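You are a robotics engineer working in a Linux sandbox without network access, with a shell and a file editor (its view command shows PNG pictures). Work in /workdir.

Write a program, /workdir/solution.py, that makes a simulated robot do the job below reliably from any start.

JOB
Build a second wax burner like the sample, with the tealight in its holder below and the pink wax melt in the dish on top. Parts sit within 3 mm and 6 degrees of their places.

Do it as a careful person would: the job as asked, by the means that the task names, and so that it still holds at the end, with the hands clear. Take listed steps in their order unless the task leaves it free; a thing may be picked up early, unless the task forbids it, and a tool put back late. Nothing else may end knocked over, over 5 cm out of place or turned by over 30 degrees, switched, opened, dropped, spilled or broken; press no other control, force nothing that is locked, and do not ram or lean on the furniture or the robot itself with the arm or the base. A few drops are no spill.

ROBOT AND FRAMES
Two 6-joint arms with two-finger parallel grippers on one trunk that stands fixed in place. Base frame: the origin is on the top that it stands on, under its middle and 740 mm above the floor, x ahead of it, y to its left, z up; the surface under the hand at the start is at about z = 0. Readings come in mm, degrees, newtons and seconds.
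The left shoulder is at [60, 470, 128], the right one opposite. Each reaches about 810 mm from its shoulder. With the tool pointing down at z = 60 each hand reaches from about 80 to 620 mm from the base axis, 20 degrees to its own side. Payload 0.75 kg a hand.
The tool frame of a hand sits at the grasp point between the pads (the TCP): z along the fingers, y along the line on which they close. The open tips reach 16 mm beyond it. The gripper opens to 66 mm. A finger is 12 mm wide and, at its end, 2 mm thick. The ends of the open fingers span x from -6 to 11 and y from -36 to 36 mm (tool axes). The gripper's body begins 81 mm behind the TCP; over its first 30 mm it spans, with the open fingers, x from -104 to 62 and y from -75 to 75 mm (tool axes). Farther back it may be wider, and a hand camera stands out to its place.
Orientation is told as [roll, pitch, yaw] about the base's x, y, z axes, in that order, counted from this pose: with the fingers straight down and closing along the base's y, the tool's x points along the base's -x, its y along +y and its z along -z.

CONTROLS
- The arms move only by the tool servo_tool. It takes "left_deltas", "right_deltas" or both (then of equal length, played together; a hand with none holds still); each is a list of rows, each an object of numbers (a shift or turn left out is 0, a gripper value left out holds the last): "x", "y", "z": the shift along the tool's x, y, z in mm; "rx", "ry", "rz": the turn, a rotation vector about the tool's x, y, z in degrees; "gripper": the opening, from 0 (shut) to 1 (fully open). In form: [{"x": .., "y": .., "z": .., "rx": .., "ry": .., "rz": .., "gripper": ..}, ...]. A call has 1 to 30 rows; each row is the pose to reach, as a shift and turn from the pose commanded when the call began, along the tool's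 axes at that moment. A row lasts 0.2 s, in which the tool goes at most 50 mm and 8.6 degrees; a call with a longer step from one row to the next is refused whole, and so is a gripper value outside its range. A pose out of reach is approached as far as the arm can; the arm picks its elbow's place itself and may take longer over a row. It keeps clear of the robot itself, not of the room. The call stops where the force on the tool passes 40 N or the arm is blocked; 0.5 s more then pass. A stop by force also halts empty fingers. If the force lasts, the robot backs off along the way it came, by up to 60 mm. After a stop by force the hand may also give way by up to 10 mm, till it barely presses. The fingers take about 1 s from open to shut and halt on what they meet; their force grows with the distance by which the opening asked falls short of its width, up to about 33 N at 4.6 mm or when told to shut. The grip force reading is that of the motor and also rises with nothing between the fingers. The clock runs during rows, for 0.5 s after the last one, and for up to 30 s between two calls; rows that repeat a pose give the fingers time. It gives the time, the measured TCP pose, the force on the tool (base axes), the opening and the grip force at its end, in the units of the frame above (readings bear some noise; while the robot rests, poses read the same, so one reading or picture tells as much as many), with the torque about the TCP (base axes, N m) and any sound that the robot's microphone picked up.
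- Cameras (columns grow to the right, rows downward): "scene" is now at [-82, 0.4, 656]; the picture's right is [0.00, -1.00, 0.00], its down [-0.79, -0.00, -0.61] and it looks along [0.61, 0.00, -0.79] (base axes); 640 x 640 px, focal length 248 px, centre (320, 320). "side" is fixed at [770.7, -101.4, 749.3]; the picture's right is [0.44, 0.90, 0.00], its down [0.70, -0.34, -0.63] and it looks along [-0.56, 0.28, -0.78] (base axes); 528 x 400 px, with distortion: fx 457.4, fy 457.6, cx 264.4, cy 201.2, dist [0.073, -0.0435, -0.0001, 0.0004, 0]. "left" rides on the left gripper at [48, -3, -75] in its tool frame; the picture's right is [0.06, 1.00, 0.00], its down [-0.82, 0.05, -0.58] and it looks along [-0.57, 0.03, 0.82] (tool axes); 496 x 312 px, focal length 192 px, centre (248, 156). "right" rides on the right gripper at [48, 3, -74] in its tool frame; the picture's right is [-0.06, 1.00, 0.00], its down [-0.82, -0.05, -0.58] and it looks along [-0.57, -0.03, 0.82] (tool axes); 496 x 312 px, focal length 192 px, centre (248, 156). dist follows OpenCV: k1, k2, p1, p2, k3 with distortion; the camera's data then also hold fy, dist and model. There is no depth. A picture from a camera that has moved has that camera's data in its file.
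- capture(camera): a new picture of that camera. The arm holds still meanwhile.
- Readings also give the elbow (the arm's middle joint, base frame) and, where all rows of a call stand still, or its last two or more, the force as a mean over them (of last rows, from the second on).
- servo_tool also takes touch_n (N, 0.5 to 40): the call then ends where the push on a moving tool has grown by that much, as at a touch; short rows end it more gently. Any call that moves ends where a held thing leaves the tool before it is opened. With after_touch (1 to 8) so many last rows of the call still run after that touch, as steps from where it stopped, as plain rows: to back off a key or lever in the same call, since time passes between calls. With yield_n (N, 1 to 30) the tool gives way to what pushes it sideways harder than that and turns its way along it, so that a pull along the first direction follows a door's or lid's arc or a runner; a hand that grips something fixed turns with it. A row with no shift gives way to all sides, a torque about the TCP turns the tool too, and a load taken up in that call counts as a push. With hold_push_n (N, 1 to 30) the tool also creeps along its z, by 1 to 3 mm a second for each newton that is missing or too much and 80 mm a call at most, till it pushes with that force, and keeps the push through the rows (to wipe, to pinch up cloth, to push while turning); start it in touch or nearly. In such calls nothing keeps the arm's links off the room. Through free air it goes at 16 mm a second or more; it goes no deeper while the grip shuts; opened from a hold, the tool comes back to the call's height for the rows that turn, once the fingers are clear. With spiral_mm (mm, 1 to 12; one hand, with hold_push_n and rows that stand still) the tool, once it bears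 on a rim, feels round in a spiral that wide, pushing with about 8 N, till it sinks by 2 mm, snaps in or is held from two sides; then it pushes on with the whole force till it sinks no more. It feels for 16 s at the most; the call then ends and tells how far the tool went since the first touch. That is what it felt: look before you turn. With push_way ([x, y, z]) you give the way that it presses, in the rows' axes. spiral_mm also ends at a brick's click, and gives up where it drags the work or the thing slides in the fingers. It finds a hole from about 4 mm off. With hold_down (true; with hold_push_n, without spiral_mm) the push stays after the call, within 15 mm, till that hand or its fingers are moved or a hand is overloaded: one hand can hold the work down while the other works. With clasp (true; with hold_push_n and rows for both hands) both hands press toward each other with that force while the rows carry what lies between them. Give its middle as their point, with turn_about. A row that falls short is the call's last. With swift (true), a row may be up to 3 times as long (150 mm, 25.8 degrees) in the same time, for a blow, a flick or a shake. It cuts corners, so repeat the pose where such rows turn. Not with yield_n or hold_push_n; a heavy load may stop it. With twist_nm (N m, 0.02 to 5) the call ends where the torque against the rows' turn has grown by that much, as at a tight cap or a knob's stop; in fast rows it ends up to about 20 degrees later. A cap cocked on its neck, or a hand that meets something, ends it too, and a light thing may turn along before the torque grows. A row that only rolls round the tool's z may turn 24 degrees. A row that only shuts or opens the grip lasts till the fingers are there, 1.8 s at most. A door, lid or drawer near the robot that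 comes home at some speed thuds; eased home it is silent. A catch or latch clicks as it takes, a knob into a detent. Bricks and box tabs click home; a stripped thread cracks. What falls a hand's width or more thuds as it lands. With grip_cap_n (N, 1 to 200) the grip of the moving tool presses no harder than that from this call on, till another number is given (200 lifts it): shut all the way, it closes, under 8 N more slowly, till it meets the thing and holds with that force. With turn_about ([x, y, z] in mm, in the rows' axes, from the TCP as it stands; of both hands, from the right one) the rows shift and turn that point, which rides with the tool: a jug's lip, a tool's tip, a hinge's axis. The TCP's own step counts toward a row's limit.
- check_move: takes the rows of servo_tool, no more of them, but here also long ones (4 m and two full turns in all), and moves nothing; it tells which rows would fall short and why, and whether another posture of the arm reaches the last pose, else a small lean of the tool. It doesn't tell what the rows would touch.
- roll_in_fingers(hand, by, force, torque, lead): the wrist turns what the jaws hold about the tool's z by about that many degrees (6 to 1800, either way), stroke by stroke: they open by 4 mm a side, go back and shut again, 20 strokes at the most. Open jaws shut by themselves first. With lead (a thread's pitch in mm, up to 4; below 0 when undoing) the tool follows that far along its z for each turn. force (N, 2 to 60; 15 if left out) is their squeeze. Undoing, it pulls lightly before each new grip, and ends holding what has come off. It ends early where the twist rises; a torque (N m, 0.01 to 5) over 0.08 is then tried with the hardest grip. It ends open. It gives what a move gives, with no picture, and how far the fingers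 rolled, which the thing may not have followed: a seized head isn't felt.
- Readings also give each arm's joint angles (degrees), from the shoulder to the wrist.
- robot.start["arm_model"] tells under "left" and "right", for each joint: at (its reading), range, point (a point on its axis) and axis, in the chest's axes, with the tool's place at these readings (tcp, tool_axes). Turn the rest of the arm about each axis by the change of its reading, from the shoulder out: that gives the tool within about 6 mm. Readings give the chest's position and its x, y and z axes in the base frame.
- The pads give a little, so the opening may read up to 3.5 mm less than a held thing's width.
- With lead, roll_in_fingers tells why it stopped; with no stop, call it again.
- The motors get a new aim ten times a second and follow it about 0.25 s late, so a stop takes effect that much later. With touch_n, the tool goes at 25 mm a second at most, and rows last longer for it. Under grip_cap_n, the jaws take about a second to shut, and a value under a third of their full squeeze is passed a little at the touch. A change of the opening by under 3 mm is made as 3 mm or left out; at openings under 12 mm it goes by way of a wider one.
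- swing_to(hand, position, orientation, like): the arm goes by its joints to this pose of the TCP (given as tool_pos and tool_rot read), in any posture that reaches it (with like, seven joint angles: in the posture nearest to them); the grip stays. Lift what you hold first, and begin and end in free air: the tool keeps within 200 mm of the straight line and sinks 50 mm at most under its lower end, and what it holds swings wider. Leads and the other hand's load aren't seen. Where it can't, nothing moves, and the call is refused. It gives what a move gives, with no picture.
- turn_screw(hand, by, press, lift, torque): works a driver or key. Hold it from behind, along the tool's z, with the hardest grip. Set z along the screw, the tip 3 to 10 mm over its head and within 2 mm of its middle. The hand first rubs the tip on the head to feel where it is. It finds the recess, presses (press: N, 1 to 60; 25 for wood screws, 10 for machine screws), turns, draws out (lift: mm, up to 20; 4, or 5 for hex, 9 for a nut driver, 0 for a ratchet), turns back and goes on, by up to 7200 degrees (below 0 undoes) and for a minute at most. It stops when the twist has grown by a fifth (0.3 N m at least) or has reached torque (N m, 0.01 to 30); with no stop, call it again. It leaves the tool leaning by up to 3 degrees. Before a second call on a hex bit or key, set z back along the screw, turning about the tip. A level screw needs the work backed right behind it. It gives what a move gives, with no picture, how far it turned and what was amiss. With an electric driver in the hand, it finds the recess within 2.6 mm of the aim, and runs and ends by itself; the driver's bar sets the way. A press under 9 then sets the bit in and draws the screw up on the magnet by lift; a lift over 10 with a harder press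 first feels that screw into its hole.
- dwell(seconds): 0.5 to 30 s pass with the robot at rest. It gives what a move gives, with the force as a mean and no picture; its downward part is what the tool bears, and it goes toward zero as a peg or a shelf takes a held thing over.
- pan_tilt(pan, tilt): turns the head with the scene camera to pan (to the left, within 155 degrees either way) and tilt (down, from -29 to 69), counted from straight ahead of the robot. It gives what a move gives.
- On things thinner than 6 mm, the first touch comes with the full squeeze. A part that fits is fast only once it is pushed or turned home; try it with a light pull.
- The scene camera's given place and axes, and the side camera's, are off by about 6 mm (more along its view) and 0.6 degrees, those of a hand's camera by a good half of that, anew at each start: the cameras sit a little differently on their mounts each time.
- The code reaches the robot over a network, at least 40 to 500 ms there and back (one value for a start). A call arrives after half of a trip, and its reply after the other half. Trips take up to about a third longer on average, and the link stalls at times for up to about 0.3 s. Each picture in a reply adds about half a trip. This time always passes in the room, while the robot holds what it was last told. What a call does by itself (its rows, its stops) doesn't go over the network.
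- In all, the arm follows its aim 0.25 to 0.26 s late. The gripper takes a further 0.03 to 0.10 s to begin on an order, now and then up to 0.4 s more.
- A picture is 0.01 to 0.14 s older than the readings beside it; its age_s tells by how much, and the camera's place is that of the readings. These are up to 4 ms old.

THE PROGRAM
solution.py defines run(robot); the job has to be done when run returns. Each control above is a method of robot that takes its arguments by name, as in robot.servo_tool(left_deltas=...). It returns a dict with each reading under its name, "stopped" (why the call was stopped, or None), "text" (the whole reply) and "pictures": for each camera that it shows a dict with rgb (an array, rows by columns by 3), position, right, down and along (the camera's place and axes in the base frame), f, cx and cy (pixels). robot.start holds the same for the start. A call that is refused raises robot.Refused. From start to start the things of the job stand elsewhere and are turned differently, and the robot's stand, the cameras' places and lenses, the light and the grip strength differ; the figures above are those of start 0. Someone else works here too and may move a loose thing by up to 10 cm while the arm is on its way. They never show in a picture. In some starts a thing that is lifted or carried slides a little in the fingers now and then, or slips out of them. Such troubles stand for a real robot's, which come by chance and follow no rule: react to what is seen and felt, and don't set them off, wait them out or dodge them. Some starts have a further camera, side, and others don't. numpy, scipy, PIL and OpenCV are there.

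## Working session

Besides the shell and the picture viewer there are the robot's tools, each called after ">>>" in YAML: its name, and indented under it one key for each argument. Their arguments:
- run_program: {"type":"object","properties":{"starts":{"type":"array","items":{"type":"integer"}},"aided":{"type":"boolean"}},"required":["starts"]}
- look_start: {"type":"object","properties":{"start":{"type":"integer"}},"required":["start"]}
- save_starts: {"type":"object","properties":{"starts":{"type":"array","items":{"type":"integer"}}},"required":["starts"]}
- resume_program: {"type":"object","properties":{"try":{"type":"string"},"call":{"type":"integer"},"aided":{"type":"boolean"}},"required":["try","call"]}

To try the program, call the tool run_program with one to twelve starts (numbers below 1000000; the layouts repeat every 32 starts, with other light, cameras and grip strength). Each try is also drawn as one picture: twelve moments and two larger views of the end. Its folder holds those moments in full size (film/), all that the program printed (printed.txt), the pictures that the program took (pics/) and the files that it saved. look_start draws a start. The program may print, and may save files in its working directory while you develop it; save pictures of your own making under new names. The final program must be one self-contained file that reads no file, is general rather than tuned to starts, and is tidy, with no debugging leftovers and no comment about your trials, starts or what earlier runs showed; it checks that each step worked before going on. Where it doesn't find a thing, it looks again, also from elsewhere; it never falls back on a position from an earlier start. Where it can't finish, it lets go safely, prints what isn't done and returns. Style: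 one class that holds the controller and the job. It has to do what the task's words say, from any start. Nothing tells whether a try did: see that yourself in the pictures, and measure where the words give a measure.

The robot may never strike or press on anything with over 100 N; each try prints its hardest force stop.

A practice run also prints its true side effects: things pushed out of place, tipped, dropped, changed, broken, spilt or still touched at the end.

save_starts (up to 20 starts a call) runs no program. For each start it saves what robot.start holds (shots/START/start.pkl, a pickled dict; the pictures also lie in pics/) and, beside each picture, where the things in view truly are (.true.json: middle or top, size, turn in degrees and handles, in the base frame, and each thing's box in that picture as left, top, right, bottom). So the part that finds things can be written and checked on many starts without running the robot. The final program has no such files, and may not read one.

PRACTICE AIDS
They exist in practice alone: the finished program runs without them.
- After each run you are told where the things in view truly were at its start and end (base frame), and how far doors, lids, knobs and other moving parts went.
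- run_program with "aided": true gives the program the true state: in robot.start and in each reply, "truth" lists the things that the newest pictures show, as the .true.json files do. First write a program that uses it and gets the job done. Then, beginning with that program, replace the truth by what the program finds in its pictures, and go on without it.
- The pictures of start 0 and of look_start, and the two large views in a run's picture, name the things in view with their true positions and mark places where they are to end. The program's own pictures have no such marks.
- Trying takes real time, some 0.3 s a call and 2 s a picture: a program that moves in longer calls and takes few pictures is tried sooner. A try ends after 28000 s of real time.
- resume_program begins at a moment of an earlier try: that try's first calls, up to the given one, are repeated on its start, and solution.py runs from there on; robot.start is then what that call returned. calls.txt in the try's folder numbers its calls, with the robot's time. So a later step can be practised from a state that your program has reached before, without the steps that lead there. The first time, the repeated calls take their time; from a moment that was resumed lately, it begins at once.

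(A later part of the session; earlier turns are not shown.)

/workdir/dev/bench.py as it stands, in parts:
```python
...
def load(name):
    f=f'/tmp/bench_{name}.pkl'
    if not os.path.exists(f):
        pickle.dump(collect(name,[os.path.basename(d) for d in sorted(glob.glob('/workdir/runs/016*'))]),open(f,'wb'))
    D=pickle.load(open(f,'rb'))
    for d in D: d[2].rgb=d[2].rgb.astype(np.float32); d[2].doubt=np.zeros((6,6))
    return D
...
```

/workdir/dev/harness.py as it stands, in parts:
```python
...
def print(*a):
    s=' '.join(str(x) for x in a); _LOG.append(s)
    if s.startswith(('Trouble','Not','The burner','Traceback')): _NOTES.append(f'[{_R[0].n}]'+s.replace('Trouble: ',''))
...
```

```bash
cd /workdir && sed -n 300,398p runs/046_start27/log.txt | sed -E 's/ +/ /g' | cut -c1-260
```

```text
 leg 3 held [-61. 0.1 -42.2] ax(60.0,-0.1) yaw -151.8 at [34.6 18.8 30.3] ax(-0.6,0.8) yaw -15.4 seat miss [ 0.1 0.8 15.3 -0.8 -0.6 -0. ] TRUE-est [ 2.3 -0.2 0.2] tilt 6 base [0.7 0.3 0. ]
 [199] line<settle n=2 miss [ 0.6 1.2 -1. 0.1 -0.1 0.1] F [ 0.3 -0.3 -1.4] w 11.8
 [200] line<settle n=2 miss [-0.6 0.4 2. 0.2 0.1 0.2] F [ 0.8 0.3 -0.4] w 11.8
 [201] line<settle n=2 miss [ 0.4 -0.2 -0.6 0. -0.2 -0.1] F [-0.8 0.1 -2.1] w 11.8
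 [202] look right check_load tool [ 38.8 15. 104.2] w 11.8 corr [-0. 0.1 -0.1 -0. -0. -0. ] err [-11.4 6. 2.6 -1.1 1.5 -0.4] hits 431/508 base:0.65/43 holder:0.24/37 tealight:0.60/43 leg 1:1.00/46 leg 2:0.77/44 leg 3:0.96/73 ring:0.97/138
 leg 3 held [-60.9 0.1 -42.3] ax(60.3,-0.2) yaw -151.6 at [33.9 18.2 30.3] ax(-0.5,0.2) yaw -15.5 seat miss [ 0. 1. 15.3 -0.2 -0.5 -0. ] TRUE-est [ 2. -1.2 0.2] tilt 6 base [1.1 0.7 0. ]
 [203] line<settle n=2 miss [ 0.3 1.4 0. -0. -0.1 -0.2] F [-1.2 0.4 -0.6] w 11.8
 [204] line<settle n=2 miss [ 0.4 -0.1 0.5 0. 0.1 -0.3] F [ 0.6 1.2 -0.9] w 11.8
 [205] look right check_load tool [ 38.6 14. 105.5] w 11.8 corr [ 0. 0. 0. -0. 0.1 -0. ] err [-11.4 6. 2.7 -1.2 1.6 -0.4] hits 435/503 base:0.50/40 holder:0.47/38 tealight:0.67/42 leg 1:1.00/46 leg 2:0.87/45 leg 3:0.95/73 ring:0.98/138
 leg 3 held [-61. 0. -42.2] ax(60.1,-0.1) yaw -151.7 at [33. 17.5 31.5] ax(0.3,-0.2) yaw -15.8 seat miss [ 0.7 0.2 16.5 0.2 0.3 0. ] TRUE-est [ 2.2 -1.1 -0. ] tilt 5 base [2.4 0.1 0. ]
 [206] line<settle n=2 miss [ 0.6 -0.4 -0.4 -0.1 -0.3 0.1] F [-0.7 -1. -2.2] w 11.8
 [207] line<settle n=2 miss [ 0.2 0.3 -0.1 -0.1 -0. -0.1] F [ 0.2 -0.3 -1.8] w 11.8
 [208] look right check_load tool [ 36.6 14.8 104.9] w 11.8 corr [-0.1 0. 0.1 0. 0. -0. ] err [-11.5 6. 2.7 -1.1 1.6 -0.4] hits 424/502 base:0.54/39 holder:0.23/39 tealight:0.67/43 leg 1:0.98/46 leg 2:0.80/45 leg 3:0.99/73 ring:0.97/138
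 leg 3 held [-60.9 -0. -42.3] ax(60.6,-0.0) yaw -151.3 at [31.2 18. 31. ] ax(-0.4,0.3) yaw -15.9 seat miss [-1.5 1.1 16. -0.3 -0.4 -0. ] TRUE-est [ 2.6 -1.1 0.5] tilt 7 base [1.9 0.5 0. ]
 [209] line<put n=8 miss [-4.5 2.5 12.5 1.1 1.7 -0.2] F [ 0.3 -1.9 10. ] w 11.8
 [210] look right check_load tool [32.9 16.2 99.3] w 11.8 corr [-0.2 0. -0.1 0. -0. 0.1] err [-11.8 5.7 2.8 -1.2 1.7 -0.2] hits 393/482 base:0.63/35 holder:0.16/38 tealight:0.72/43 leg 1:1.00/42 leg 2:0.72/43 leg 3:0.79/73 ring:0.96/138
 leg 3 held [-62.1 -0.4 -41.8] ax(59.6,0.4) yaw -151.7 at [25.9 21.1 24.9] ax(2.3,-2.1) yaw -15.9 seat miss [-7.6 4.2 9.9 2.1 2.3 -0. ] TRUE-est [ 3.4 -1.1 1.7] tilt 11 base [1.3 0.8 0. ]
 [211] line<put n=3 miss [-2.2 0. 2.1 0.1 0.1 -0. ] F [ 1. 0.4 -3. ] w 11.8
 [212] line<settle n=3 miss [-0.7 0.8 1. 0.1 -0. -0.1] F [ 0.8 -0.1 -1.9] w 11.8
 [213] line<settle n=2 miss [-0. 0.2 0.4 0.1 -0. -0.1] F [ 0.1 -1.5 -2. ] w 11.8
 [214] look right check_load tool [ 42. 13.3 104.4] w 11.8 corr [ 0.1 0.5 0. -0.2 0. -0.1] err [-11.8 5.6 2.9 -1.5 1.8 0.1] hits 372/459 base:0.53/17 holder:0.16/32 tealight:0.63/35 leg 1:0.98/53 leg 2:0.76/46 leg 3:0.92/71 ring:0.86/140
 leg 3 held [-66.2 -0.1 -31.7] ax(69.6,0.0) yaw -142.2 at [36.5 16.7 31.3] ax(-0.1,0.1) yaw -16.3 seat miss [ 4.3 0.3 16.3 -0.1 -0.1 0. ] TRUE-est [ 2.1 -0.4 0.2] tilt 5 base [2.3 0.8 0. ]
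 [215] line<settle n=2 miss [-0.1 1. -0.4 -0.2 0. -0.3] F [ 0.1 0.2 -1.6] w 11.8
 [216] look right check_load tool [ 40.1 13.2 103.8] w 11.8 corr [-0.1 -0. 0.1 -0. 0. 0.1] err [-12. 5.6 3. -1.5 1.9 0.1] hits 367/451 holder:0.16/32 tealight:0.60/35 leg 1:1.00/51 leg 2:0.80/44 leg 3:0.90/71 ring:0.86/139
 leg 3 held [-66.2 -0.1 -31.7] ax(69.6,0.1) yaw -142.3 at [34.4 16.5 30.7] ax(0.1,0.2) yaw -16.5 seat miss [ 2.5 0.6 15.7 -0.2 0.1 0. ] TRUE-est [ 2. -0.3 0.8] tilt 5 base [2.5 1.1 0. ]
 [217] line<settle n=2 miss [-0.2 -0.1 1.2 0.2 0.4 -0.1] F [ 0.1 0.6 -1.6] w 11.8
 [218] look right check_load tool [ 39.8 11.6 105.3] w 11.8 corr [ 0.1 -0.1 -0. 0.1 -0. -0. ] err [-11.8 5.5 3. -1.4 1.8 0.1] hits 362/441 holder:0.07/27 tealight:0.59/29 leg 1:1.00/50 leg 2:0.86/43 leg 3:0.92/71 ring:0.84/141
 leg 3 held [-66.1 0.1 -31.7] ax(69.5,-0.2) yaw -142.5 at [33.6 15.3 32.4] ax(0.5,-0.1) yaw -16.6 seat miss [ 1.7 -0.8 17.4 0.1 0.5 -0. ] TRUE-est [ 1.5 -1. 0.1] tilt 5 base [2.6 0.9 0. ]
 [219] line<put n=8 miss [-3.1 1.9 12.6 1. 2.1 0.2] F [-0.2 -1.1 10.1] w 11.8
 [220] look right check_load tool [36.5 13.9 98.8] w 11.8 corr [-0.2 0.1 0.2 -0.1 -0.1 -0.1] err [-12.1 5.3 3.2 -1.6 1.8 0.2] hits 346/435 holder:0.27/26 tealight:0.65/37 leg 1:1.00/48 leg 2:0.70/44 leg 3:0.87/69 ring:0.78/139
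 leg 3 held [-66.2 0.6 -31.3] ax(71.2,-0.6) yaw -140.5 at [28.5 17.9 26.1] ax(0.8,0.3) yaw -16.6 seat miss [-4.1 1. 11.1 -0.3 0.8 0. ] TRUE-est [ 4.2 -2. 0.4] tilt 7 base [2.1 0.5 0. ]
 [221] line<put n=3 miss [-0.7 -0.7 1.1 0.1 0.2 0.1] F [ 0.6 -0.2 -3.7] w 11.8
 [222] line<settle n=2 miss [-1. -0.2 -0.4 -0. -0. 0.4] F [-0.6 0.6 -2.4] w 11.8
 [223] line<settle n=2 miss [-0.3 0.1 0.6 0.1 0.2 0.2] F [ 0.2 1.1 -1.8] w 11.8
 [224] look right check_load tool [ 39.9 12.3 104.5] w 11.8 corr [ 0.1 -0.1 0.1 -0. -0. 0.1] err [-12. 5.3 3.3 -1.6 1.8 0.2] hits 351/421 holder:0.16/25 tealight:0.48/25 leg 1:1.00/49 leg 2:0.84/44 leg 3:0.87/69 ring:0.91/136
 leg 3 held [-66.5 0.5 -31.1] ax(71.0,-0.4) yaw -140.7 at [33. 16.8 31.5] ax(0.2,-0.4) yaw -16.2 seat miss [-0.2 -0.2 16.5 0.4 0.2 -0. ] TRUE-est [ 3.3 -1.2 1. ] tilt 8 base [1.6 0.6 0. ]
 [225] line<put n=8 miss [-2.4 1.3 10.4 1.1 1.7 0.1] F [ 0. -1.2 8.6] w 11.8
 [226] look right check_load tool [37.2 14.5 96.1] w 11.8 corr [-0.7 0.2 -0.4 -0.1 0. -0. ] err [-12.7 5.3 2.9 -1.7 1.8 0.3] hits 324/438 base:0.31/16 holder:0.46/26 tealight:0.59/41 leg 1:0.90/48 leg 2:0.61/46 leg 3:0.89/73 ring:0.71/137
 leg 3 held [-67.3 -0.1 -31. ] ax(69.9,0.1) yaw -141.9 at [29. 20. 22.7] ax(2.4,-1.9) yaw -16.1 seat miss [-5.3 2.6 7.7 1.9 2.4 -0. ] TRUE-est [ 4.3 -2. 1.9] tilt 11 base [0.8 0.6 2. ]
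 [227] line<put n=4 miss [-0.2 1.1 0.5 0.1 -0.1 -0.1] F [-0.1 0.5 -2.9] w 11.8
 [228] line<settle n=2 miss [ 0.1 2. 1.6 0.1 0.4 -0.3] F [ 0.2 -0.7 -0.4] w 11.8
 [229] line<settle n=2 miss [ 0.3 -0.1 -1.3 0.1 -0.3 -0.1] F [ 0.1 -0.2 -2.3] w 11.8
 [230] look right check_load tool [ 37.3 15. 103.7] w 11.8 corr [ 0.5 -0.1 0.2 0.2 0. 0. ] err [-12.2 5.5 3.1 -1.5 1.8 0.2] hits 366/444 holder:0.04/27 tealight:0.53/30 leg 1:1.00/51 leg 2:0.83/46 leg 3:0.83/72 ring:0.93/140
 leg 3 held [-67.2 -0.5 -31.2] ax(69.7,0.5) yaw -141.9 at [32.5 18.8 29.8] ax(-0.3,-0.7) yaw -16.2 seat miss [-1.5 1.2 14.8 0.7 -0.3 -0. ] TRUE-est [ 3.2 -1.9 2.7] tilt 14 base [1.1 0.5 0. ]
 [231] line<settle n=2 miss [-1. -0.8 0.9 0.1 0.3 0.3] F [ 0. -0.5 -0.1] w 11.8
 [232] line<settle n=2 miss [-0. 0.5 -0.7 -0.3 -0. -0.2] F [ 0.6 0.6 -0.7] w 11.8
 [233] look right check_load tool [ 36.5 15.9 104.4] w 11.8 corr [ 0.2 -0.2 0.2 0.1 0. -0. ] err [-11.9 5.4 3.3 -1.4 1.8 0.1] hits 371/436 holder:0.17/23 tealight:0.57/28 leg 1:1.00/51 leg 2:0.80/44 leg 3:0.86/71 ring:0.94/139
 leg 3 held [-67.5 -0.2 -31. ] ax(70.0,0.3) yaw -141.6 at [31.4 18.1 30.2] ax(-0.2,0.6) yaw -16.4 seat miss [-2.9 0.1 15.2 -0.6 -0.2 -0. ] TRUE-est [ 4.1 -1.4 2.3] tilt 15 base [0.9 0.3 0. ]
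 [234] line<settle n=3 miss [ 0.5 -0.6 -0.9 -0.1 -0.5 0.1] F [ 0.1 -0.4 -2.5] w 11.8
 [235] line<settle n=2 miss [-0.4 -0.4 0.8 0.3 0.2 0.2] F [-0.5 -0.6 -0.2] w 11.8
 [236] look right check_load tool [ 35.3 16.1 104.7] w 11.8 corr [-0.3 0.3 -0.4 -0.1 -0. -0.1] err [-12.4 4.9 2.9 -1.7 1.9 0.5] hits 240/294 leg 1:1.00/44 leg 2:0.91/43 leg 3:0.91/69 ring:0.65/110
 leg 3 held [-69.9 0. -21.1] ax(78.6,-0.1) yaw -126.3 at [30.8 18.3 31.8] ax(-1.0,1.1) yaw -16.2 seat miss [-3.6 0.5 16.8 -1.1 -1. -0. ] TRUE-est [ 2.5 -1.2 1.7] tilt 8 base [0.9 0.5 0. ]
 [237] line<put n=8 miss [-2.2 1.5 10.8 1. 1.6 -0. ] F [ 0.1 -1.3 9.9] w 11.8
 [238] look right check_load tool [34.3 16.3 95.9] w 11.8 corr [-0.7 -0.1 -0.6 0. 0.1 0.1] err [-13.1 4.5 2.2 -1.7 2. 0.7] hits 208/289 tealight:0.62/21 leg 1:1.00/42 leg 2:0.72/40 leg 3:0.84/68 ring:0.52/103
 leg 3 held [-71.1 -0.3 -21. ] ax(79.1,0.1) yaw -125.1 at [26.7 21.3 22.3] ax(1.3,-0.9) yaw -16.2 seat miss [-7.6 3.8 7.3 0.9 1.3 0. ] TRUE-est [ 4.5 -1.4 4.2] tilt 10 base [0.9 0.9 0. ]
 [239] line<put n=3 miss [ 0.3 -0.1 -1. -0. -0.3 -0. ] F [ 0. 0.8 -3.8] w 11.8
Trouble: the leg 3 does not go in
== leg 3 put 239 409.4
 [241] pass_over<travel n=28 miss [-18.3 -37.9 -28.8 -12.7 -33.2 7.4] F [ 0.1 -1.8 -0.7] w 11.8
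 [242] look right check_load tool [100.9 -76.4 120.7] w 11.8 corr [ 0.3 -1.3 0.7 0.1 -0.1 -0.2] err [-10.7 6.7 1.4 -1.2 0.3 -1. ] hits 432/520 base:0.80/117 holder:0.44/50 tealight:0.65/71 leg 1:1.00/41 leg 2:0.81/31 leg 3:0.97/69 ring:1.00/50
 leg 3 held [-69.9 -0.4 -11.6] ax(86.9,0.2) yaw -100.9 at [134.6 -87.6 59.5] ax(-34.7,9.7) yaw 12.5 seat miss [ 100.4 -104.6 44.5 -10.3 -34.9 0. ] TRUE-est [2.5 1.6 1.1] tilt 40 base [1. 1.3 0. ]
Trouble: the right arm does not reach
== leg 3 put 242 414.9
 [243] pass_over<travel n=13 miss [ 205.5 134.1 191.1 106. -104.1 -54.5] F [ 0.1 -0.1 -0.4] w 11.8
 [244] look right check_load tool [324.8 97.3 336. ] w 11.8 corr [ 0.1 0.4 -0.1 -0.1 0. 0.1] err [-12.1 6.1 3.8 0.6 2.7 1.7] hits 58/71 leg 3:0.82/71
 leg 3 held [-67.2 0.5 -12.4] ax(84.6,-0.2) yaw -109.5 at [371. 92.7 386.2] ax(-43.6,8.6) yaw -92.0 seat miss [ 336.8 75.7 371.2 -28.7 -132.1 0. ] TRUE-est [1. 8.4 1.3] tilt 140 base [1. 1.3 0. ]
 [246] line<settle n=36 miss [275.3 80.9 113.2 6.6 -92.4 -0.4] F [0.8 0.1 0.3] w 11.8
 [247] line<settle n=27 miss [276.7 82. 120.5 8.3 -90.6 2. ] F [-0.2 1.9 -2.2] w 11.8
 [249] line<settle n=28 miss [277.1 81.4 121.2 8.7 -90.2 2.4] F [ 0.3 1.6 -2.7] w 11.8
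 [250] look right check_load tool [388.1 41. 222.8] w 11.8 corr [ 0. 0. -0. -0. 0. 0.] err [-13.1 7.2 2.4 1. 2.8 1.7] hits 71/73 leg 3:0.97/73
 leg 3 held [-66.2 1. -26.9] ax(72.0,-0.8) yaw -139.3 at [458.1 55.2 225.7] ax(-82.4,-7.5) yaw -82.5 seat miss [423.9 38.2 210.7 11.9 -90.4 0. ] TRUE-est [0.3 5.8 0.4] tilt 92 base [1. 1.3 0. ]
 [252] line<settle n=28 miss [277.2 81.6 121.5 12.6 -88.1 -0.4] F [ 0.9 -0.9 -0.5] w 11.8
 [254] line<settle n=28 miss [278.1 81.1 123.2 13.2 -86.1 -0.4] F [ 1.1 1.9 -2.6] w 11.8
 [256] line<settle n=28 miss [279.3 81.3 125.5 13.8 -84. -0.7] F [ 0.9 2.1 -0.7] w 11.8
 [257] look right check_load tool [390.7 40.9 226.9] w 11.8 corr [ 0. 0. -0. -0. 0. 0.] err [-12.9 7.2 2.4 1. 2.8 1.7] hits 71/73 leg 3:0.97/73
 leg 3 held [-66.3 0.9 -27. ] ax(72.0,-0.7) yaw -139.3 at [460.3 56.8 222.8] ax(-80.0,-8.9) yaw -81.4 seat miss [426.1 39.8 207.8 13.2 -84.3 0. ] TRUE-est [0.7 5.5 0.1] tilt 87 base [1. 1.3 0. ]
 [259] line<settle n=28 miss [280.8 82.8 127.4 14.3 -82.4 -0.1] F [ 0.4 0.2 -0.3] w 11.8
 [261] line<settle n=28 miss [283.5 85.3 129.5 14.7 -80.4 -0.3] F [ 1.6 0.3 -0.1] w 11.8
 [263] line<settle n=28 miss [283.6 83.9 128.2 14.7 -80.3 -0.3] F [ 0.6 -0.1 0. ] w 11.8
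 [264] look right check_load tool [394.9 43.6 229.6] w 11.8 corr [ 0. 0. -0. -0. 0. 0.] err [-12.8 7.2 2.4 1. 2.8 1.7] hits 71/73 leg 3:0.97/73
 leg 3 held [-66.4 0.8 -27. ] ax(71.9,-0.7) yaw -139.4 at [463.9 60.8 221.2] ax(-76.9,-10.1) yaw -80.5 seat miss [429.7 43.8 206.2 14.5 -80.5 0. ] TRUE-est [-0.5 5.7 0.5] tilt 84 base [1. 1.3 0. ]
 [266] line<settle n=28 miss [284.5 83.4 128.5 14.4 -80.4 -0.2] F [ 1.1 -1. -0.1] w 11.8
 [268] line<settle n=28 miss [284.9 83.4 129.1 14.6 -79.6 -0.2] F [ 0.5 -0.6 -0.3] w 11.8
 [270] line<settle n=28 miss [284.2 85.1 133.7 15.5 -77.8 0.4] F [1.2 1.4 0. ] w 11.8
 [271] look right check_load tool [395.5 44.8 235.2] w 11.8 corr [ 0. 0. -0. -0. 0. 0.] err [-12.7 7.2 2.5 1. 2.8 1.7] hits 70/73 leg 3:0.96/73
 leg 3 held [-66.3 0.8 -27.1] ax(71.8,-0.6) yaw -139.4 at [463.8 63.5 224. ] ax(-74.5,-11.3) yaw -79.7 seat miss [429.6 46.5 209. 15.8 -78. 0. ] TRUE-est [ 0.1 5. -0.3] tilt 81 base [1. 1.3 0. ]
 [275] line<put n=113 miss [271.7 216. 256.2 28.7 -45.1 8.4] F [-1.1 -1.1 -2. ] w 11.8
 [276] look right check_load tool [383. 175.8 339.7] w 11.8 corr [ 0. 0. -0. -0. 0. 0.] err [-11.9 7.3 3.8 0.9 2.3 1.2] hits 73/73 leg 3:1.00/73
 leg 3 held [-66. 0.6 -26.9] ax(72.6,-0.4) yaw -138.1 at [428. 214.3 300.1] ax(-40.4,-28.1) yaw -67.6 seat miss [393.8 197.3 285.1 31.3 -43.1 0. ] TRUE-est [-1.1 4.8 0.1] tilt 56 base [1. 1.3 0. ]
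 !! 277 None ['heard: thud']
 [277] grip 21 -> 20.8 force 0.1
 [278] line<release n=4 miss [ 0. 0. -10. 0. 0. -0.] F [-1.4 -1.7 0. ] w 20.8
Trouble: row 5 steps farther than a row can; nothing moved
 plan tealight left cost 115 q [ 56.3 41.2 69.3 39. 88.9 -119.9] lean 42 spot [-120. -160. 0.] 12.5s
== tealight pick 278 477.8
 [279] pass_over<park n=30 miss [-102.5 13. 80.9 100.9 -39.1 26.9] F [-1.4 -1.7 0. ] w 20.8
Trouble: row 6 steps farther than a row can; nothing moved
 plan tealight left cost 115 q [ 56.3 41.2 69.3 39. 88.9 -119.9] lean 42 spot [-120. -160. 0.] 9.8s
== tealight pick 279 477.8
```

```bash
cd /workdir && sed -n 266,438p src/e_job.py
```

```text
        if part is self.base:
            for other in self.built():
                other.pose = None
        else:
            part.built = False

    def refind(self, view, part):
        """Finds a part anew in a view that ought to show it, else counts it as lost."""
        if self.search(view, part):
            return
        if not part.sighted:
            part.not_at.append(middle_of(part.shape, part.pose))
        self.lose(part)
        raise RuntimeError(f'the {part.name} is not where it was')

    def audit(self, view):
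        """Finds anew what was built in but does not show in its place, and takes note of what
        has settled into its seat."""
        if not self.base.sighted:
            return
        if self.base.seen > 60 and not self.shows([self.base, *self.built()], 0.4):
            self.lose(self.base)
            raise RuntimeError('the base is not where it was')
        for part in self.parts:
            if part.built:
                if part.seen > 60 and part.match < 0.35:
                    self.refind(view, part)
            elif part.sighted and not part.held and self.shows([part], 0.7) and self.seated(part):
                self.classify(part)

    def built(self):
        return [part for part in self.parts if part.built]

    def inspect(self, point, distance):
        """Points an empty hand at a place from some distance. Returns its view, or None."""
        cloud, best = self.obstacles(), (np.inf, None, None)
        for arm, lean in product(self.arms, (0, 15, 30, 45, 58)):
            hold = tipped(-lean, 0) @ DOWN @ frame((0, 0, -distance))
            cost, tool = self.best_turn(arm, frame(point), hold, 30, [OPEN], cloud, 0)
            cost += 0.5 * lean + 15 * arm.parked
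            if cost < best[0] and arm.load is None:
                best = cost, arm, tool
        _, arm, tool = best
        if arm is None:
            return None
        if not arm.calibrated:
            self.calibrate(arm)
        self.travel(arm, tool, OPEN)
        return self.look(arm)

    def sight(self, part):
        """Has a close look at a part that only the head has seen, and at its neighbours."""
        point = middle_of(part.shape, part.pose)
        close = 70 + 1.5 * max(part.shape.radius, 28)
        view = self.inspect(point, close) or self.inspect(point, 190)
        if view is None:
            part.not_at.append(point)
            self.lose(part)
            raise RuntimeError(f'no hand can look at the {part.name}')
        for other in sorted(self.parts, key=lambda other: -other.shape.radius):
            if other is not part and other.pose is not None and not (other.sighted or other.built):
                if length(other.pose[:3, 3] - point) < 130:
                    self.search(view, other, thorough=False)
        self.refind(view, part)

    def find(self, part):
        """Looks for a missing part where it was last, with the head, then from many places.
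        Where the base is missing, the whole board may have moved."""
        last = np.zeros(3) if part.source is None else part.source[:3, 3] * [1, 1, 0]
        if part.source is not None and part is not self.base:
            view = self.inspect(last, 200)
            if view is not None and self.search(view, part):
                return
        self.clear_view()
        if part is self.base:
            self.find_board()
        for pan, tilt in ((0, 55), (35, 62), (-35, 62)):
            self.robot.pan_tilt(pan=pan, tilt=tilt)
            if self.search(self.head_view(self.picture('scene'), self.room), part):
                return
        places = ground_grid((-420, -130), (700, 400), 130.0, 0.0).reshape(-1, 3)
        for place in places[np.argsort(length(places - last))]:
            view = self.inspect(place, 200)
            if view is not None and self.search(view, part):
                return
        part.steps = MOST_STEPS
        raise RuntimeError(f'the {part.name} was not found')

    # ------------------------------------------------------------ planning

    @staticmethod
    def holds(part, toppled, spot):
        """Ways to hold a part: a cost, the hand's lean and the tool's pose in the part's frame.
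        What has toppled is taken aslant, near the fingertips, so that it can be set upright.
        A leg that is only to be laid down elsewhere may be taken anywhere along its length.
        A melt on edge in the dish can only be taken by its faces, above the dish's rim."""
        if part.on_edge:
            for side, back in product((90, -90), (23, 26) * (spot is not None)):
                across = frame(UP * part.span / 2, (side, 0, 0))
                yield 5 * (back - 23), side, across @ frame((-PAD[0], 0, -back))
            return
        leans = (42, 52, 62, -42, -52) if toppled else (0, 12, -12, 22, -22, 32, 42, 52)
        heights = part.tips
        if part.shape is LEG and spot is not None:
            leans, heights = (90, 70, 110, 55, 125), (46, 62, 30, 81, 13)
        for lean, (rank, tips) in product(leans, enumerate(heights)):
            tool = tipped(-lean, 0) @ DOWN @ frame(-PAD - 3 * toppled * UP)
            tool = raised(tool, tips - carry(tool, FINGER[:2])[:, 2].min())
            cost = 12 * rank + (0 if toppled else 0.6 * abs(lean) + max(lean - 32, 0))
            if part.shape is RING:
                wall = frame(turn=(0, 0, 30)) @ frame((RING.radius - part.span / 2, 0, 0))
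                for side in (90, -90):
                    yield cost, lean, wall @ frame(turn=(0, 0, side)) @ tool
            else:
                yield cost, lean, tool

    @staticmethod
    def openings(part, pose):
        """The openings that the fingers pass as they take a part, the widest first.
        A fallen leg may lie in a narrow gap."""
        spare = 8 if part.shape is LEG and tilt_of(pose) > 50 else 20
        return np.linspace(min(OPEN, part.span + spare), part.span, 3)

    @staticmethod
    def best_turn(arm, pose, hold, pitch, widths, cloud, rise, turning=0):
        """The cost and the tool's pose for a hold on something at pose, at the best of its turns.
        The hand must be able to come to it, to work its fingers there and to rise from it.
        Turning is the cost of any turn but the given one."""
        outward = unit((pose[:3, 3] - shoulder_of(arm)) * [1, 1, 0])
        tools = [pose @ frame(turn=(0, 0, turn)) @ hold for turn in range(0, 360, pitch or 15)]
        best = np.inf, None
        for tool in sorted(tools, key=lambda tool: tool[:3, 0] @ outward):
            if 0.07 * angle_between(-tool[:3, 0] * [1, 1, 0], outward) > best[0]:
                break
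            corners = hand_corners(tool, widths[0])
            ground = height_over_ground(corners, 2)
            if ground < 1.2 or not within_reach(arm, tool):
                continue
            near = cloud[cloud[:, 2] > corners[:, 2].min() - 2]
            ways = [backed(tool, way) for way in (0, 20, 45, rise + 15)] + [raised(tool, rise)]
            room = min(hand_clearance(way, widths[0], near) for way in ways)
            cost = 2.5 * max(14 - room, 0) + 6 * max(5 - ground, 0) + 60 * max(0.8 + tool[2, 2], 0)
            cost += turning * (tool is not tools[0])
            if (room > 0 and cost < best[0]
                    and all(hand_clearance(tool, width, near) > 0 for width in widths[1:])):
                joints = solve(arm, tool)
                if joints is not None:
                    cost += max(strain(arm, solve(arm, way, joints)) for way in (tool, *ways[2:]))
                    if cost < best[0]:
                        best = cost, tool
        return best

    def seat_of(self, part):
        """A part's place on its host. The melt has play there and goes toward the base's axis."""
        inward = (self.base.pose - part.host.pose)[:3, 3] * [1, 1, 0]
        return frame(0.6 * inward * (part.shape is MELT)) @ aligned(part.host.pose, UP) @ part.seat

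    @staticmethod
    def entry(part, hold, spot):
        """How deep a held part has to go down, and how much of that it has to fall because
        the fingertips have no room."""
        if spot is not None:
            return part.depth if part.shape is LEG else 3, 0
        tips = carry(hold, np.vstack([finger_outline(part.span, side)[:2] for side in (-1, 1)]))
        return part.depth, float(np.clip(part.depth - tips[:, 2].min() - part.dip, 0, part.depth))

    def delivery(self, arm, part, hold, spot, cloud):
        """The cost and the tool's pose for letting a part go in its seat, or at a spot."""
        depth, fall = self.entry(part, hold, spot)
        goal = raised(self.seat_of(part), fall) if spot is None else spot
        return self.best_turn(arm, goal, hold, part.shape.pitch, [part.span + 8], cloud,
                              depth - fall + self.leeway(part), turning=10 * (part.shape is RING))
```

```bash
cd /workdir && ls runs/046_start27 | grep -v "^L" ; cat dev/harness.py | head -120
```

```text
calls.txt
dump.pkl
film
film.png
log.txt
pics
printed.txt
solution.py

import pickle, time, traceback, sys, builtins
np.set_printoptions(precision=1,suppress=True,linewidth=220)
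_LOG=[]; _NOTES=[]
def print(*a):
    s=' '.join(str(x) for x in a); _LOG.append(s)
    if s.startswith(('Trouble','Not','The burner','Traceback')): _NOTES.append(f'[{_R[0].n}]'+s.replace('Trouble: ',''))
_R=[None]
def _p6(T):
    z=T[:3,2]; return f'{T[:3,3]} ax({np.degrees(np.arcsin(np.clip(z[0],-1,1))):.1f},{np.degrees(np.arcsin(np.clip(z[1],-1,1))):.1f}) yaw {np.degrees(np.arctan2(T[1,0],T[0,0])):.1f}'
class _Rob:
    def __init__(s,r): s.r=r; s.start=r.start; s.Refused=r.Refused; s.n=0; s.last=r.start; s.log=[]; s.truth=None; _R[0]=s; s.first=r.start.get('truth')
    def __getattr__(s,k):
        def f(**a):
            try: o=getattr(s.r,k)(**a)
            finally: s.n+=1
            if k!='capture': s.last=o
            else: s.truth=o.get('truth')
            if o.get('stopped') or 'heard' in o.get('text','') or 'sound' in o.get('text',''): print('   !!',s.n,o.get('stopped'),[l for l in o['text'].split('\n') if 'heard' in l or 'sound' in l])
            s.log.append((k,a,{x:y for x,y in o.items() if x!='pictures'}))
            return o
        return f
_TN={'holder':'tealight holder','tealight':'white tealight','leg':'brass leg','ring':'burner ring','dish':'melt dish','melt':'pink wax melt','base':'burner base'}
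class Dev(BurnerBuilder):
    def __init__(s,robot):
        s.dump=[]; s.cur=None; s.K=None; super().__init__(_Rob(robot))
    def tr(s,name,near=None):
        T=s.robot.truth
        if not T: return None
        for t in T:
            if t['name']=='teal kit board': s.K=inverse(frame((*t['centre'][:2],0),(0,0,t['yaw'])))
        if s.K is None: return None
        c=[(carry(s.K,t['centre']),t.get('tilt')) for t in T if t['name']==_TN[name.split()[0]]]
        return min(c,key=lambda x:length(x[0]-near) if near is not None else 0) if c else None
    def picture(s,c):
        s.pic=super().picture(c); return s.pic
    def look(s,arm,*a,**k):
        t0=tool_at(arm); before=[copy(b) for b in s.scenery(arm)[0]]
        v=super().look(arm,*a,**k); B,S=s.scenery(arm)
        who=sys._getframe(1).f_code.co_name
        e=gap(chain(arm,arm.joints)[0],v.tool)
        print(f'  [{s.robot.n}] look {arm.name} {who} tool {v.tool[:3,3]} w {arm.width} corr {gap(t0,v.tool)} err {e} hits {v.hits}/{v.samples}', ' '.join(f'{b.name}:{b.match:.2f}/{b.seen}' for b in B if b.seen>15 and b.name not in('sample','board','rack')))
        c=s.cur
        if c is not None and c.pose is not None and c.host is not None and c.host.pose is not None and not c.host.held and (not c.held or c is arm.load):
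            P=pose_in(v,c); mid=carry(P,(0,0,{'tealight':11.5}.get(c.name,c.shape.height/2))); t=s.tr(c.name,mid); b=s.tr('base')
            print(f'        {c.name}', 'held '+_p6(DOWN@c.pose) if c.held else '', 'at',_p6(P),'seat miss',gap(s.snapped(c,P,s.seat_of(c)),P),'' if t is None else f'TRUE-est {t[0]-mid} tilt {t[1]}'+(f' base {b[0]-carry(s.base.pose,(0,0,9))}' if b else ''))
        im=overlay(v,B,S); cv2.putText(im,f'{s.robot.n} {who}',(4,610),0,.8,(0,255,255),2); cv2.imwrite(f'L{s.robot.n:03d}.jpg',im,[1,85])
        w=copy(v); w.rgb=None; w.tints=None; w.masked=None
        s.dump.append((s.robot.n,arm.name,who,w,t0,[(b.name,b.pose,b.spread,b.held,b.built) for b in before],[(b.name,b.pose,b.spread,b.held,b.built) for b in B]))
        return v
    def search(s,v,p,*a,**k):
        r=super().search(v,p,*a,**k); t=s.tr(p.name,p.pose[:3,3] if r else None)
        print('  search',p.name,r,_p6(p.pose) if r else '',f'{p.match:.2f}/{p.seen}','' if t is None else f'TRUE {t[0]} tilt {t[1]}'); return r
    def survey(s):
        super().survey(); print('kit',_p6(inverse(s.room)))
    def calibrate(s,arm):
        print('== calibrate',arm.name,s.robot.n); super().calibrate(arm); print('  mount',arm.name,arm.mount[:3,3])
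    def choose(s,p):
        t=time.time(); pl=super().choose(p)
        print(f'  plan {p.name}',pl.cost<np.inf and f'{pl.arm.name} cost {pl.cost:.0f} q {solve(pl.arm,pl.tool)} lean {pl.lean}','spot',None if pl.spot is None else pl.spot[:3,3],f'{time.time()-t:.1f}s'); return pl
    def head(s,what,p):
        s.cur=p; print(f'== {p.name} {what}',s.robot.n,s.robot.last['time'])
    def pick(s,plan,p): s.head('pick',p); super().pick(plan,p)
    def put(s,arm): s.head('put',arm.load); super().put(arm)
    def sight(s,p): s.head('sight',p); super().sight(p)
    def find(s,p): s.head('find',p); super().find(p)
    def judge(s,arm,p,*a,**k):
        r=super().judge(arm,p,*a,**k); print('  judged',p.name,'built' if p.built else 'loose'); return r
    def follow(s,arm,path,*a,**k):
        try: super().follow(arm,path,*a,**k)
        finally:
            if VERBOSE: print(f'  [{s.robot.n}] {sys._getframe(1).f_code.co_name}<{sys._getframe(2).f_code.co_name} n={len(path)} miss',gap(tool_at(arm,path[-1]),tool_at(arm)),'F',np.array(s.robot.last[arm.name+'_ft_force']),'w',arm.width)
    def grip(s,arm,w,*a,**k):
        super().grip(arm,w,*a,**k); print(f'  [{s.robot.n}] grip {w:.0f} -> {arm.width} force',s.robot.last[arm.name+'_grip_force'])
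    def advance(s):
        if s.robot.n>MAXCALLS: raise KeyboardInterrupt('too long')
        return super().advance()
VERBOSE=True; MAXCALLS=520
def run(robot):
    d=Dev(robot); t=time.process_time()
    try: d.run()
    except BaseException: print(traceback.format_exc())
    print('calls',d.robot.n,'time',d.robot.last['time'],'cpu',round(time.process_time()-t))
    open('log.txt','w').write('\n'.join(_LOG)+'\n')
    pickle.dump((d.dump,d.robot.log,d.room),open('dump.pkl','wb'))
    builtins.print((' | '.join(_NOTES)).replace(' out of the fingers','').replace(' than was thought','').replace('the ','')[-520:],_LOG[-1])
```

```bash
cd /workdir && python3 - <<'E'
import pickle,glob
s=pickle.load(open(sorted(glob.glob('shots/*/start.pkl'))[0],'rb'))
import pprint
pprint.pprint(s['arm_model']['right'])
print(s.keys())
E
grep -h "pass_over<" runs/04[0-6]*/log.txt runs/03*/log.txt 2>/dev/null | sed -E 's/.*miss \[([^]]*)\].*/\1/' | awk '{t=sqrt($1^2+$2^2+$3^2); r=sqrt($4^2+$5^2+$6^2); print int(t/4)*4, int(r)}' | sort -n | uniq -c | sort -k2,2n -k3,3n | tail -30
```

```text
{'at': [64.26, 45.6, 0.0, 19.2, 0.18, 116.51, 63.66],
 'axis': [[0.0, 0.0, 1.0],
          [-0.9007, 0.4343, 0.0],
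          [0.0, 0.0, 0.0],
          [-0.9007, 0.4343, 0.0],
          [0.393, 0.8151, 0.4256],
          [-0.9013, 0.4332, 0.0028],
          [-0.0125, -0.0195, -0.9997]],
 'point': [[60.0, -470.0, -48.0],
           [60.0, -470.0, 0.0],
           [60.0, -470.0, 0.0],
           [171.2, -239.4, 167.4],
           [249.8, -76.4, 252.5],
           [289.1, 5.1, 295.1],
           [287.8, 3.1, 190.3]],
 'range': [[-175.0, 175.0],
           [-104.0, 70.0],
           [0.0, 0.0],
           [2.0, 178.0],
           [-175.0, 175.0],
           [-105.0, 126.0],
           [-175.0, 175.0]],
 'slides': [False, False, False, False, False, False, False],
 'tcp': [286.7, 1.2, 95.4],
 'tool_axes': [[-0.9999, -0.0109, 0.0119],
               [-0.0111, 0.9998, -0.0193],
               [-0.0117, -0.0195, -0.9997]]}
dict_keys(['stopped', 'text', 'time', 'left_tool_pos', 'left_tool_rot', 'left_ft_force', 'left_torque', 'left_width', 'left_grip_force', 'left_joint angles', 'left_elbow', 'right_tool_pos', 'right_tool_rot', 'right_ft_force', 'right_torque', 'right_width', 'right_grip_force', 'right_joint angles', 'right_elbow', 'chest position', 'chest axes', 'head pan, tilt', 'pictures', 'arm_model'])
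    418 0 0
     41 0 1
      2 0 2
     50 4 0
     71 4 1
      1 4 2
      2 8 0
      7 8 1
      5 8 2
      1 12 2
      1 12 3
      1 24 1
      1 48 36
      1 60 6
     13 128 111
      1 156 52
      1 168 2
      1 308 158
     12 368 104
```

```bash
cd /workdir && python3 - <<'E'
import pickle,sys,numpy as np
sys.path.insert(0,'dev')
import main, __main__
for k in dir(main):
    if not k.startswith('__'): setattr(__main__,k,getattr(main,k))
import types
try:
    d,log,room=pickle.load(open('runs/046_start27/dump.pkl','rb'))
except Exception as e:
    print(e); sys.modules['solution']=main; d,log,room=pickle.load(open('runs/046_start27/dump.pkl','rb'))
for i in range(234,247):
    k,a,o=log[i]
    if k=='servo_tool': print(i+1,k,len(a['right_deltas']),o['right_joint angles'],o['right_tool_pos'],o['right_tool_rot'],'|',o['text'].split('\n')[0][:400])
print(log[239][2]['text'][:1500])
print(log[240][2]['text'][:1500])
for r in log[239][1]['right_deltas']: print([round(x,1) for x in r.values()])
E
grep -n -E "pass_over<.* miss \[ *-?([2-9][0-9]|1[0-9][0-9])|pass_over<.* miss \[ *[-0-9.]+ +-?([2-9][0-9]|1[0-9][0-9])|pass_over<.* miss \[ *[-0-9.]+ +[-0-9.]+ +-?([2-9][0-9]|1[0-9][0-9])" runs/04[0-6]*/log.txt runs/03*/log.txt | grep -v 046_start27 | cut -c1-200
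```

```text
235 servo_tool 4 [85.8, 13.2, 0.0, 136.1, -141.8, 50.6, 158.9] [188.0, -29.3, 101.8] [-8.7, -76.3, 65.4] | time: 403.9
237 servo_tool 10 [86.0, 17.0, 0.0, 136.6, -144.6, 57.4, 162.2] [188.7, -29.1, 93.7] [-13.9, -79.5, 70.4] | time: 407.1
239 servo_tool 5 [86.0, 15.2, 0.0, 136.6, -143.8, 55.6, 160.8] [188.5, -29.3, 100.9] [-14.1, -79.2, 70.6] | time: 409.4
240 servo_tool 30 [86.0, -12.7, 0.0, 141.7, -78.9, 1.8, 85.8] [92.8, -91.6, 118.3] [6.8, -50.4, 74.9] | time: 414.0
241 servo_tool 1 [86.0, -12.7, 0.0, 141.6, -79.9, 1.7, 86.8] [92.4, -90.8, 119.3] [6.8, -50.5, 75.1] | time: 414.9
243 servo_tool 27 [82.3, -33.5, 0.0, 155.4, -115.8, 93.2, -17.1] [261.5, -320.2, 332.2] [-124.4, 45.2, 67.9] | time: 422.0
245 servo_tool 30 [106.5, -5.2, 0.0, 162.7, -65.8, 117.6, 67.0] [202.2, -381.5, 212.6] [-106.8, 1.5, 73.7] | time: 426.1
246 servo_tool 9 [106.5, -5.2, 0.0, 162.7, -65.7, 117.6, 67.1] [202.1, -381.6, 212.6] [-106.8, 1.5, 73.7] | time: 427.0
247 servo_tool 29 [108.3, -10.2, 0.0, 163.8, -67.9, 118.1, 64.5] [203.3, -382.8, 219.7] [-105.9, 0.1, 76.5] | time: 428.2
time: 414.0
left_tool_pos: [326.9, 454.8, 263.9]
left_tool_rot: [-3.4, 0.1, -3.8]
left_ft_force: [-0.3, -0.3, 0.3]
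left_torque: [0.02, 0.02, 0.01]
left_width: 65.9
left_grip_force: 0.1
left_joint angles: [0.7, -16.9, 0.0, 101.0, 3.4, 96.2, -2.8]
left_elbow: [30.0, 470.1, 432.0]
right_tool_pos: [92.8, -91.6, 118.3]
right_tool_rot: [6.8, -50.4, 74.9]
right_ft_force: [0.2, 3.5, -1.3]
right_torque: [-0.02, -0.02, -0.06]
right_width: 11.8
right_grip_force: 28.0
right_joint angles: [86.0, -12.7, 0.0, 141.7, -78.9, 1.8, 85.8]
right_elbow: [59.2, -478.0, 434.1]
right hand out of reach, approached as far as the arm can: row 16 (row 16: the arm can't take that pose from this posture; short by 12.0 mm and 4.0 degrees)
right joints allow a turn about the tool's z of: [120.0, -310.0]
chest position: [0.0, -0.0, 127.9]
chest axes: [[1.0, 0.0, 0.0], [0.0, 1.0, 0.0], [0.0, 0.0, 1.0]]
head pan, tilt: [20.3, 66.6]
time: 414.9
left_tool_pos: [326.9, 454.8, 263.9]
left_tool_rot: [-3.4, 0.1, -3.8]
left_ft_force: [-0.9, 0.5, -0.2]
left_torque: [0.05, -0.02, 0.01]
left_width: 65.9
left_grip_force: 0.0
left_joint angles: [0.7, -16.9, 0.0, 101.0, 3.4, 96.2, -2.8]
left_elbow: [30.0, 470.1, 432.0]
right_tool_pos: [92.4, -90.8, 119.3]
right_tool_rot: [6.8, -50.5, 75.1]
right_ft_force: [0.1, -1.8, -0.7]
right_torque: [0.0, -0.04, 0.04]
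right_width: 11.8
right_grip_force: 28.0
right_joint angles: [86.0, -12.7, 0.0, 141.6, -79.9, 1.7, 86.8]
right_elbow: [59.2, -478.0, 434.1]
right joints allow a turn about the tool's z of: [90.0, -320.0]
chest position: [0.0, -0.0, 127.9]
chest axes: [[1.0, 0.0, 0.0], [0.0, 1.0, 0.0], [0.0, 0.0, 1.0]]
head pan, tilt: [20.3, 66.6]
[-4.2, 1.0, 1.6, 0.1, -0.2, 0.1]
[-10.5, 0.4, 1.4, 0.4, -0.1, -0.0]
[-20.5, -0.5, 0.9, 0.7, -0.1, -0.1]
[-34.1, -1.4, -0.4, 1.0, -0.1, -0.2]
[-50.9, -2.1, -2.9, 1.2, -0.0, -0.2]
[-70.7, -2.4, -6.9, 1.0, 0.0, -0.1]
[-93.4, -2.1, -13.0, 0.3, -0.0, 0.1]
[-107.0, -2.6, -20.8, -0.4, 1.4, -0.2]
[-89.0, -5.7, -25.6, -0.3, 5.7, -1.6]
[-71.5, -7.7, -31.5, -0.6, 9.9, -2.9]
[-45.0, -6.0, -43.7, -2.6, 17.0, -4.5]
[-22.1, 1.1, -58.6, -6.3, 23.2, -5.6]
[-4.9, 12.6, -74.7, -11.4, 27.8, -5.8]
[5.0, 25.7, -89.8, -17.0, 30.3, -5.3]
[7.2, 41.0, -103.7, -23.0, 30.4, -4.3]
[1.9, 54.6, -114.4, -28.2, 28.2, -2.9]
[-9.4, 64.1, -121.4, -31.9, 24.1, -1.4]
[-24.8, 67.7, -124.8, -33.8, 18.6, -0.1]
[-42.0, 64.6, -125.2, -33.5, 12.4, 0.7]
[-58.7, 54.9, -123.7, -31.2, 6.3, 1.0]
[-73.3, 39.5, -121.5, -27.3, 0.8, 0.7]
[-84.6, 20.0, -119.6, -22.1, -3.6, -0.2]
[-92.3, -1.6, -118.7, -16.4, -6.8, -1.5]
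[-70.0, -4.6, -110.7, -14.8, -6.1, -2.0]
[-53.2, -3.7, -107.4, -14.8, -6.2, -2.3]
[-39.7, -3.4, -105.9, -14.9, -6.2, -2.3]
[-29.8, -3.0, -105.5, -15.1, -6.2, -2.2]
[-23.7, -2.8, -105.6, -15.3, -6.2, -2.2]
[-21.6, -2.7, -105.7, -15.4, -6.2, -2.2]
[-21.6, -2.7, -105.7, -15.4, -6.2, -2.2]
runs/032_start161/log.txt:102:  [65] pass_over<travel n=20 miss [ 0.8 -2.2 25.9 -1.1  0.1 -0. ] F [0.  4.  0.1] w 65.9
runs/032_start165/log.txt:480:  [307] pass_over<travel n=20 miss [-27.7  -9.9  56.5   5.   -3.5  -1.4] F [ 0.3  0.1 -0.8] w 66.1
runs/036_start213/log.txt:77:  [58] pass_over<travel n=19 miss [ 52.5 144.6  38.   -0.9   0.3 -52.8] F [-0.4  0.4 -0.4] w 65.5
runs/038_start213/log.txt:66:  [46] pass_over<travel n=30 miss [ 18.4   2.9 168.5  -0.4  -0.7   2.5] F [-0.1  0.4  0.4] w 65.9
```

```bash
cd /workdir && python3 - <<'E'
import pickle,sys,glob,numpy as np,re,collections
sys.path.insert(0,'dev')
import main, __main__
for k in dir(main):
    if not k.startswith('__'): setattr(__main__,k,getattr(main,k))
sys.modules['solution']=main
n=0; mins=[]
for f in sorted(glob.glob('runs/0[2-4]*/dump.pkl')):
    try: d,log,room=pickle.load(open(f,'rb'))
    except Exception as e: continue
    n+=1; lo=[999,0]
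    for i,(k,a,o) in enumerate(log):
        if k!='servo_tool': continue
        side='left' if 'left_deltas' in a else 'right'
        j=o[side+'_joint angles']; lo=[min(lo[0],j[5]),max(lo[1],abs(j[4]))]
        m=[l for l in o['text'].split('\n') if 'out of reach' in l or 'short' in l]
        if m and '046_start27' not in f: print(f[5:20],i+1,len(a[side+'_deltas']),o['stopped'],m[0][20:200],j)
    mins.append((round(lo[0]),round(lo[1]),f[5:17]))
print(n); print(sorted(mins)[:25])
E
echo; for d in runs/*; do if [ ! -f $d/log.txt ] && [ -f $d/printed.txt ]; then grep -H -E "slipped" $d/printed.txt; fi; done | sed 's/printed.txt:Trouble: the//; s/ slipped.*//' | tr '\n' ';'; ls -d runs/* | while read d; do [ ! -f $d/log.txt ] && echo $d; done | wc -l
```

```text
020_start51/dum 19 5 None ach, approached as far as the arm can: row 5 (row 5: the arm would meet the robot's body; short by 4.0 mm and 1.0 degrees) [84.2, 14.3, 0.0, 115.4, 25.2, 49.1, -97.4]
020_start51/dum 20 4 None ach, approached as far as the arm can: row 1 (row 1: the arm would meet the robot's body; short by 7.0 mm and 1.0 degrees) [84.2, 14.3, 0.0, 115.4, 25.2, 49.1, -97.4]
020_start51/dum 21 4 None ach, approached as far as the arm can: row 1 (row 1: the arm would meet the robot's body; short by 7.0 mm and 1.0 degrees) [84.2, 14.3, 0.0, 115.4, 25.2, 49.1, -97.4]
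020_start51/dum 23 4 None ach, approached as far as the arm can: row 1 (row 1: the arm would meet the robot's body; short by 7.0 mm and 1.0 degrees) [84.2, 14.4, 0.0, 115.4, 25.2, 49.1, -97.4]
020_start51/dum 24 4 None ach, approached as far as the arm can: row 1 (row 1: the arm would meet the robot's body; short by 4.0 mm and 0.0 degrees) [84.2, 14.4, 0.0, 115.4, 25.2, 49.1, -97.4]
020_start51/dum 25 4 None ach, approached as far as the arm can: row 1 (row 1: the arm would meet the robot's body; short by 5.0 mm and 1.0 degrees) [84.2, 14.4, 0.0, 115.4, 25.2, 49.1, -97.4]
021_start83/dum 19 5 None ach, approached as far as the arm can: row 5 (row 5: the arm would meet the robot's body; short by 4.0 mm and 1.0 degrees) [84.4, 14.1, 0.0, 115.6, 24.9, 48.6, -96.7]
021_start83/dum 20 4 None ach, approached as far as the arm can: row 1 (row 1: the arm would meet the robot's body; short by 3.0 mm and 1.0 degrees) [84.4, 14.1, 0.0, 115.6, 24.9, 48.6, -96.7]
48
[(2, 145, '046_start27/'), (8, 34, '046_start19/'), (9, 148, '039_start213'), (13, 139, '042_start213'), (25, 35, '032_start163'), (29, 39, '020_start88/'), (29, 42, '020_start48/'), (30, 10, '020_start38/'), (30, 47, '021_start53/'), (31, 20, '021_start64/'), (31, 49, '021_start61/'), (31, 106, '045_start213'), (32, 24, '021_start57/'), (32, 31, '024_start121'), (32, 34, '046_start10/'), (32, 47, '032_start189'), (32, 48, '021_start60/'), (33, 11, '020_start50/'), (33, 32, '020_start59/'), (34, 24, '038_start213'), (34, 26, '021_start63/'), (35, 22, '020_start34/'), (36, 29, '021_start91/'), (36, 29, '046_start22/'), (37, 12, '046_start13/')]

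runs/022_start107/ tealight;runs/023_start113/ melt;runs/023_start113/ melt;runs/023_start117/ leg 2;runs/023_start121/ holder;runs/023_start121/ melt;runs/023_start123/ ring;runs/023_start123/ ring;runs/026_start135/ leg 2;runs/031_start178/ dish;runs/033_start200/ melt;runs/033_start208/ dish;runs/033_start213/ melt;76
```

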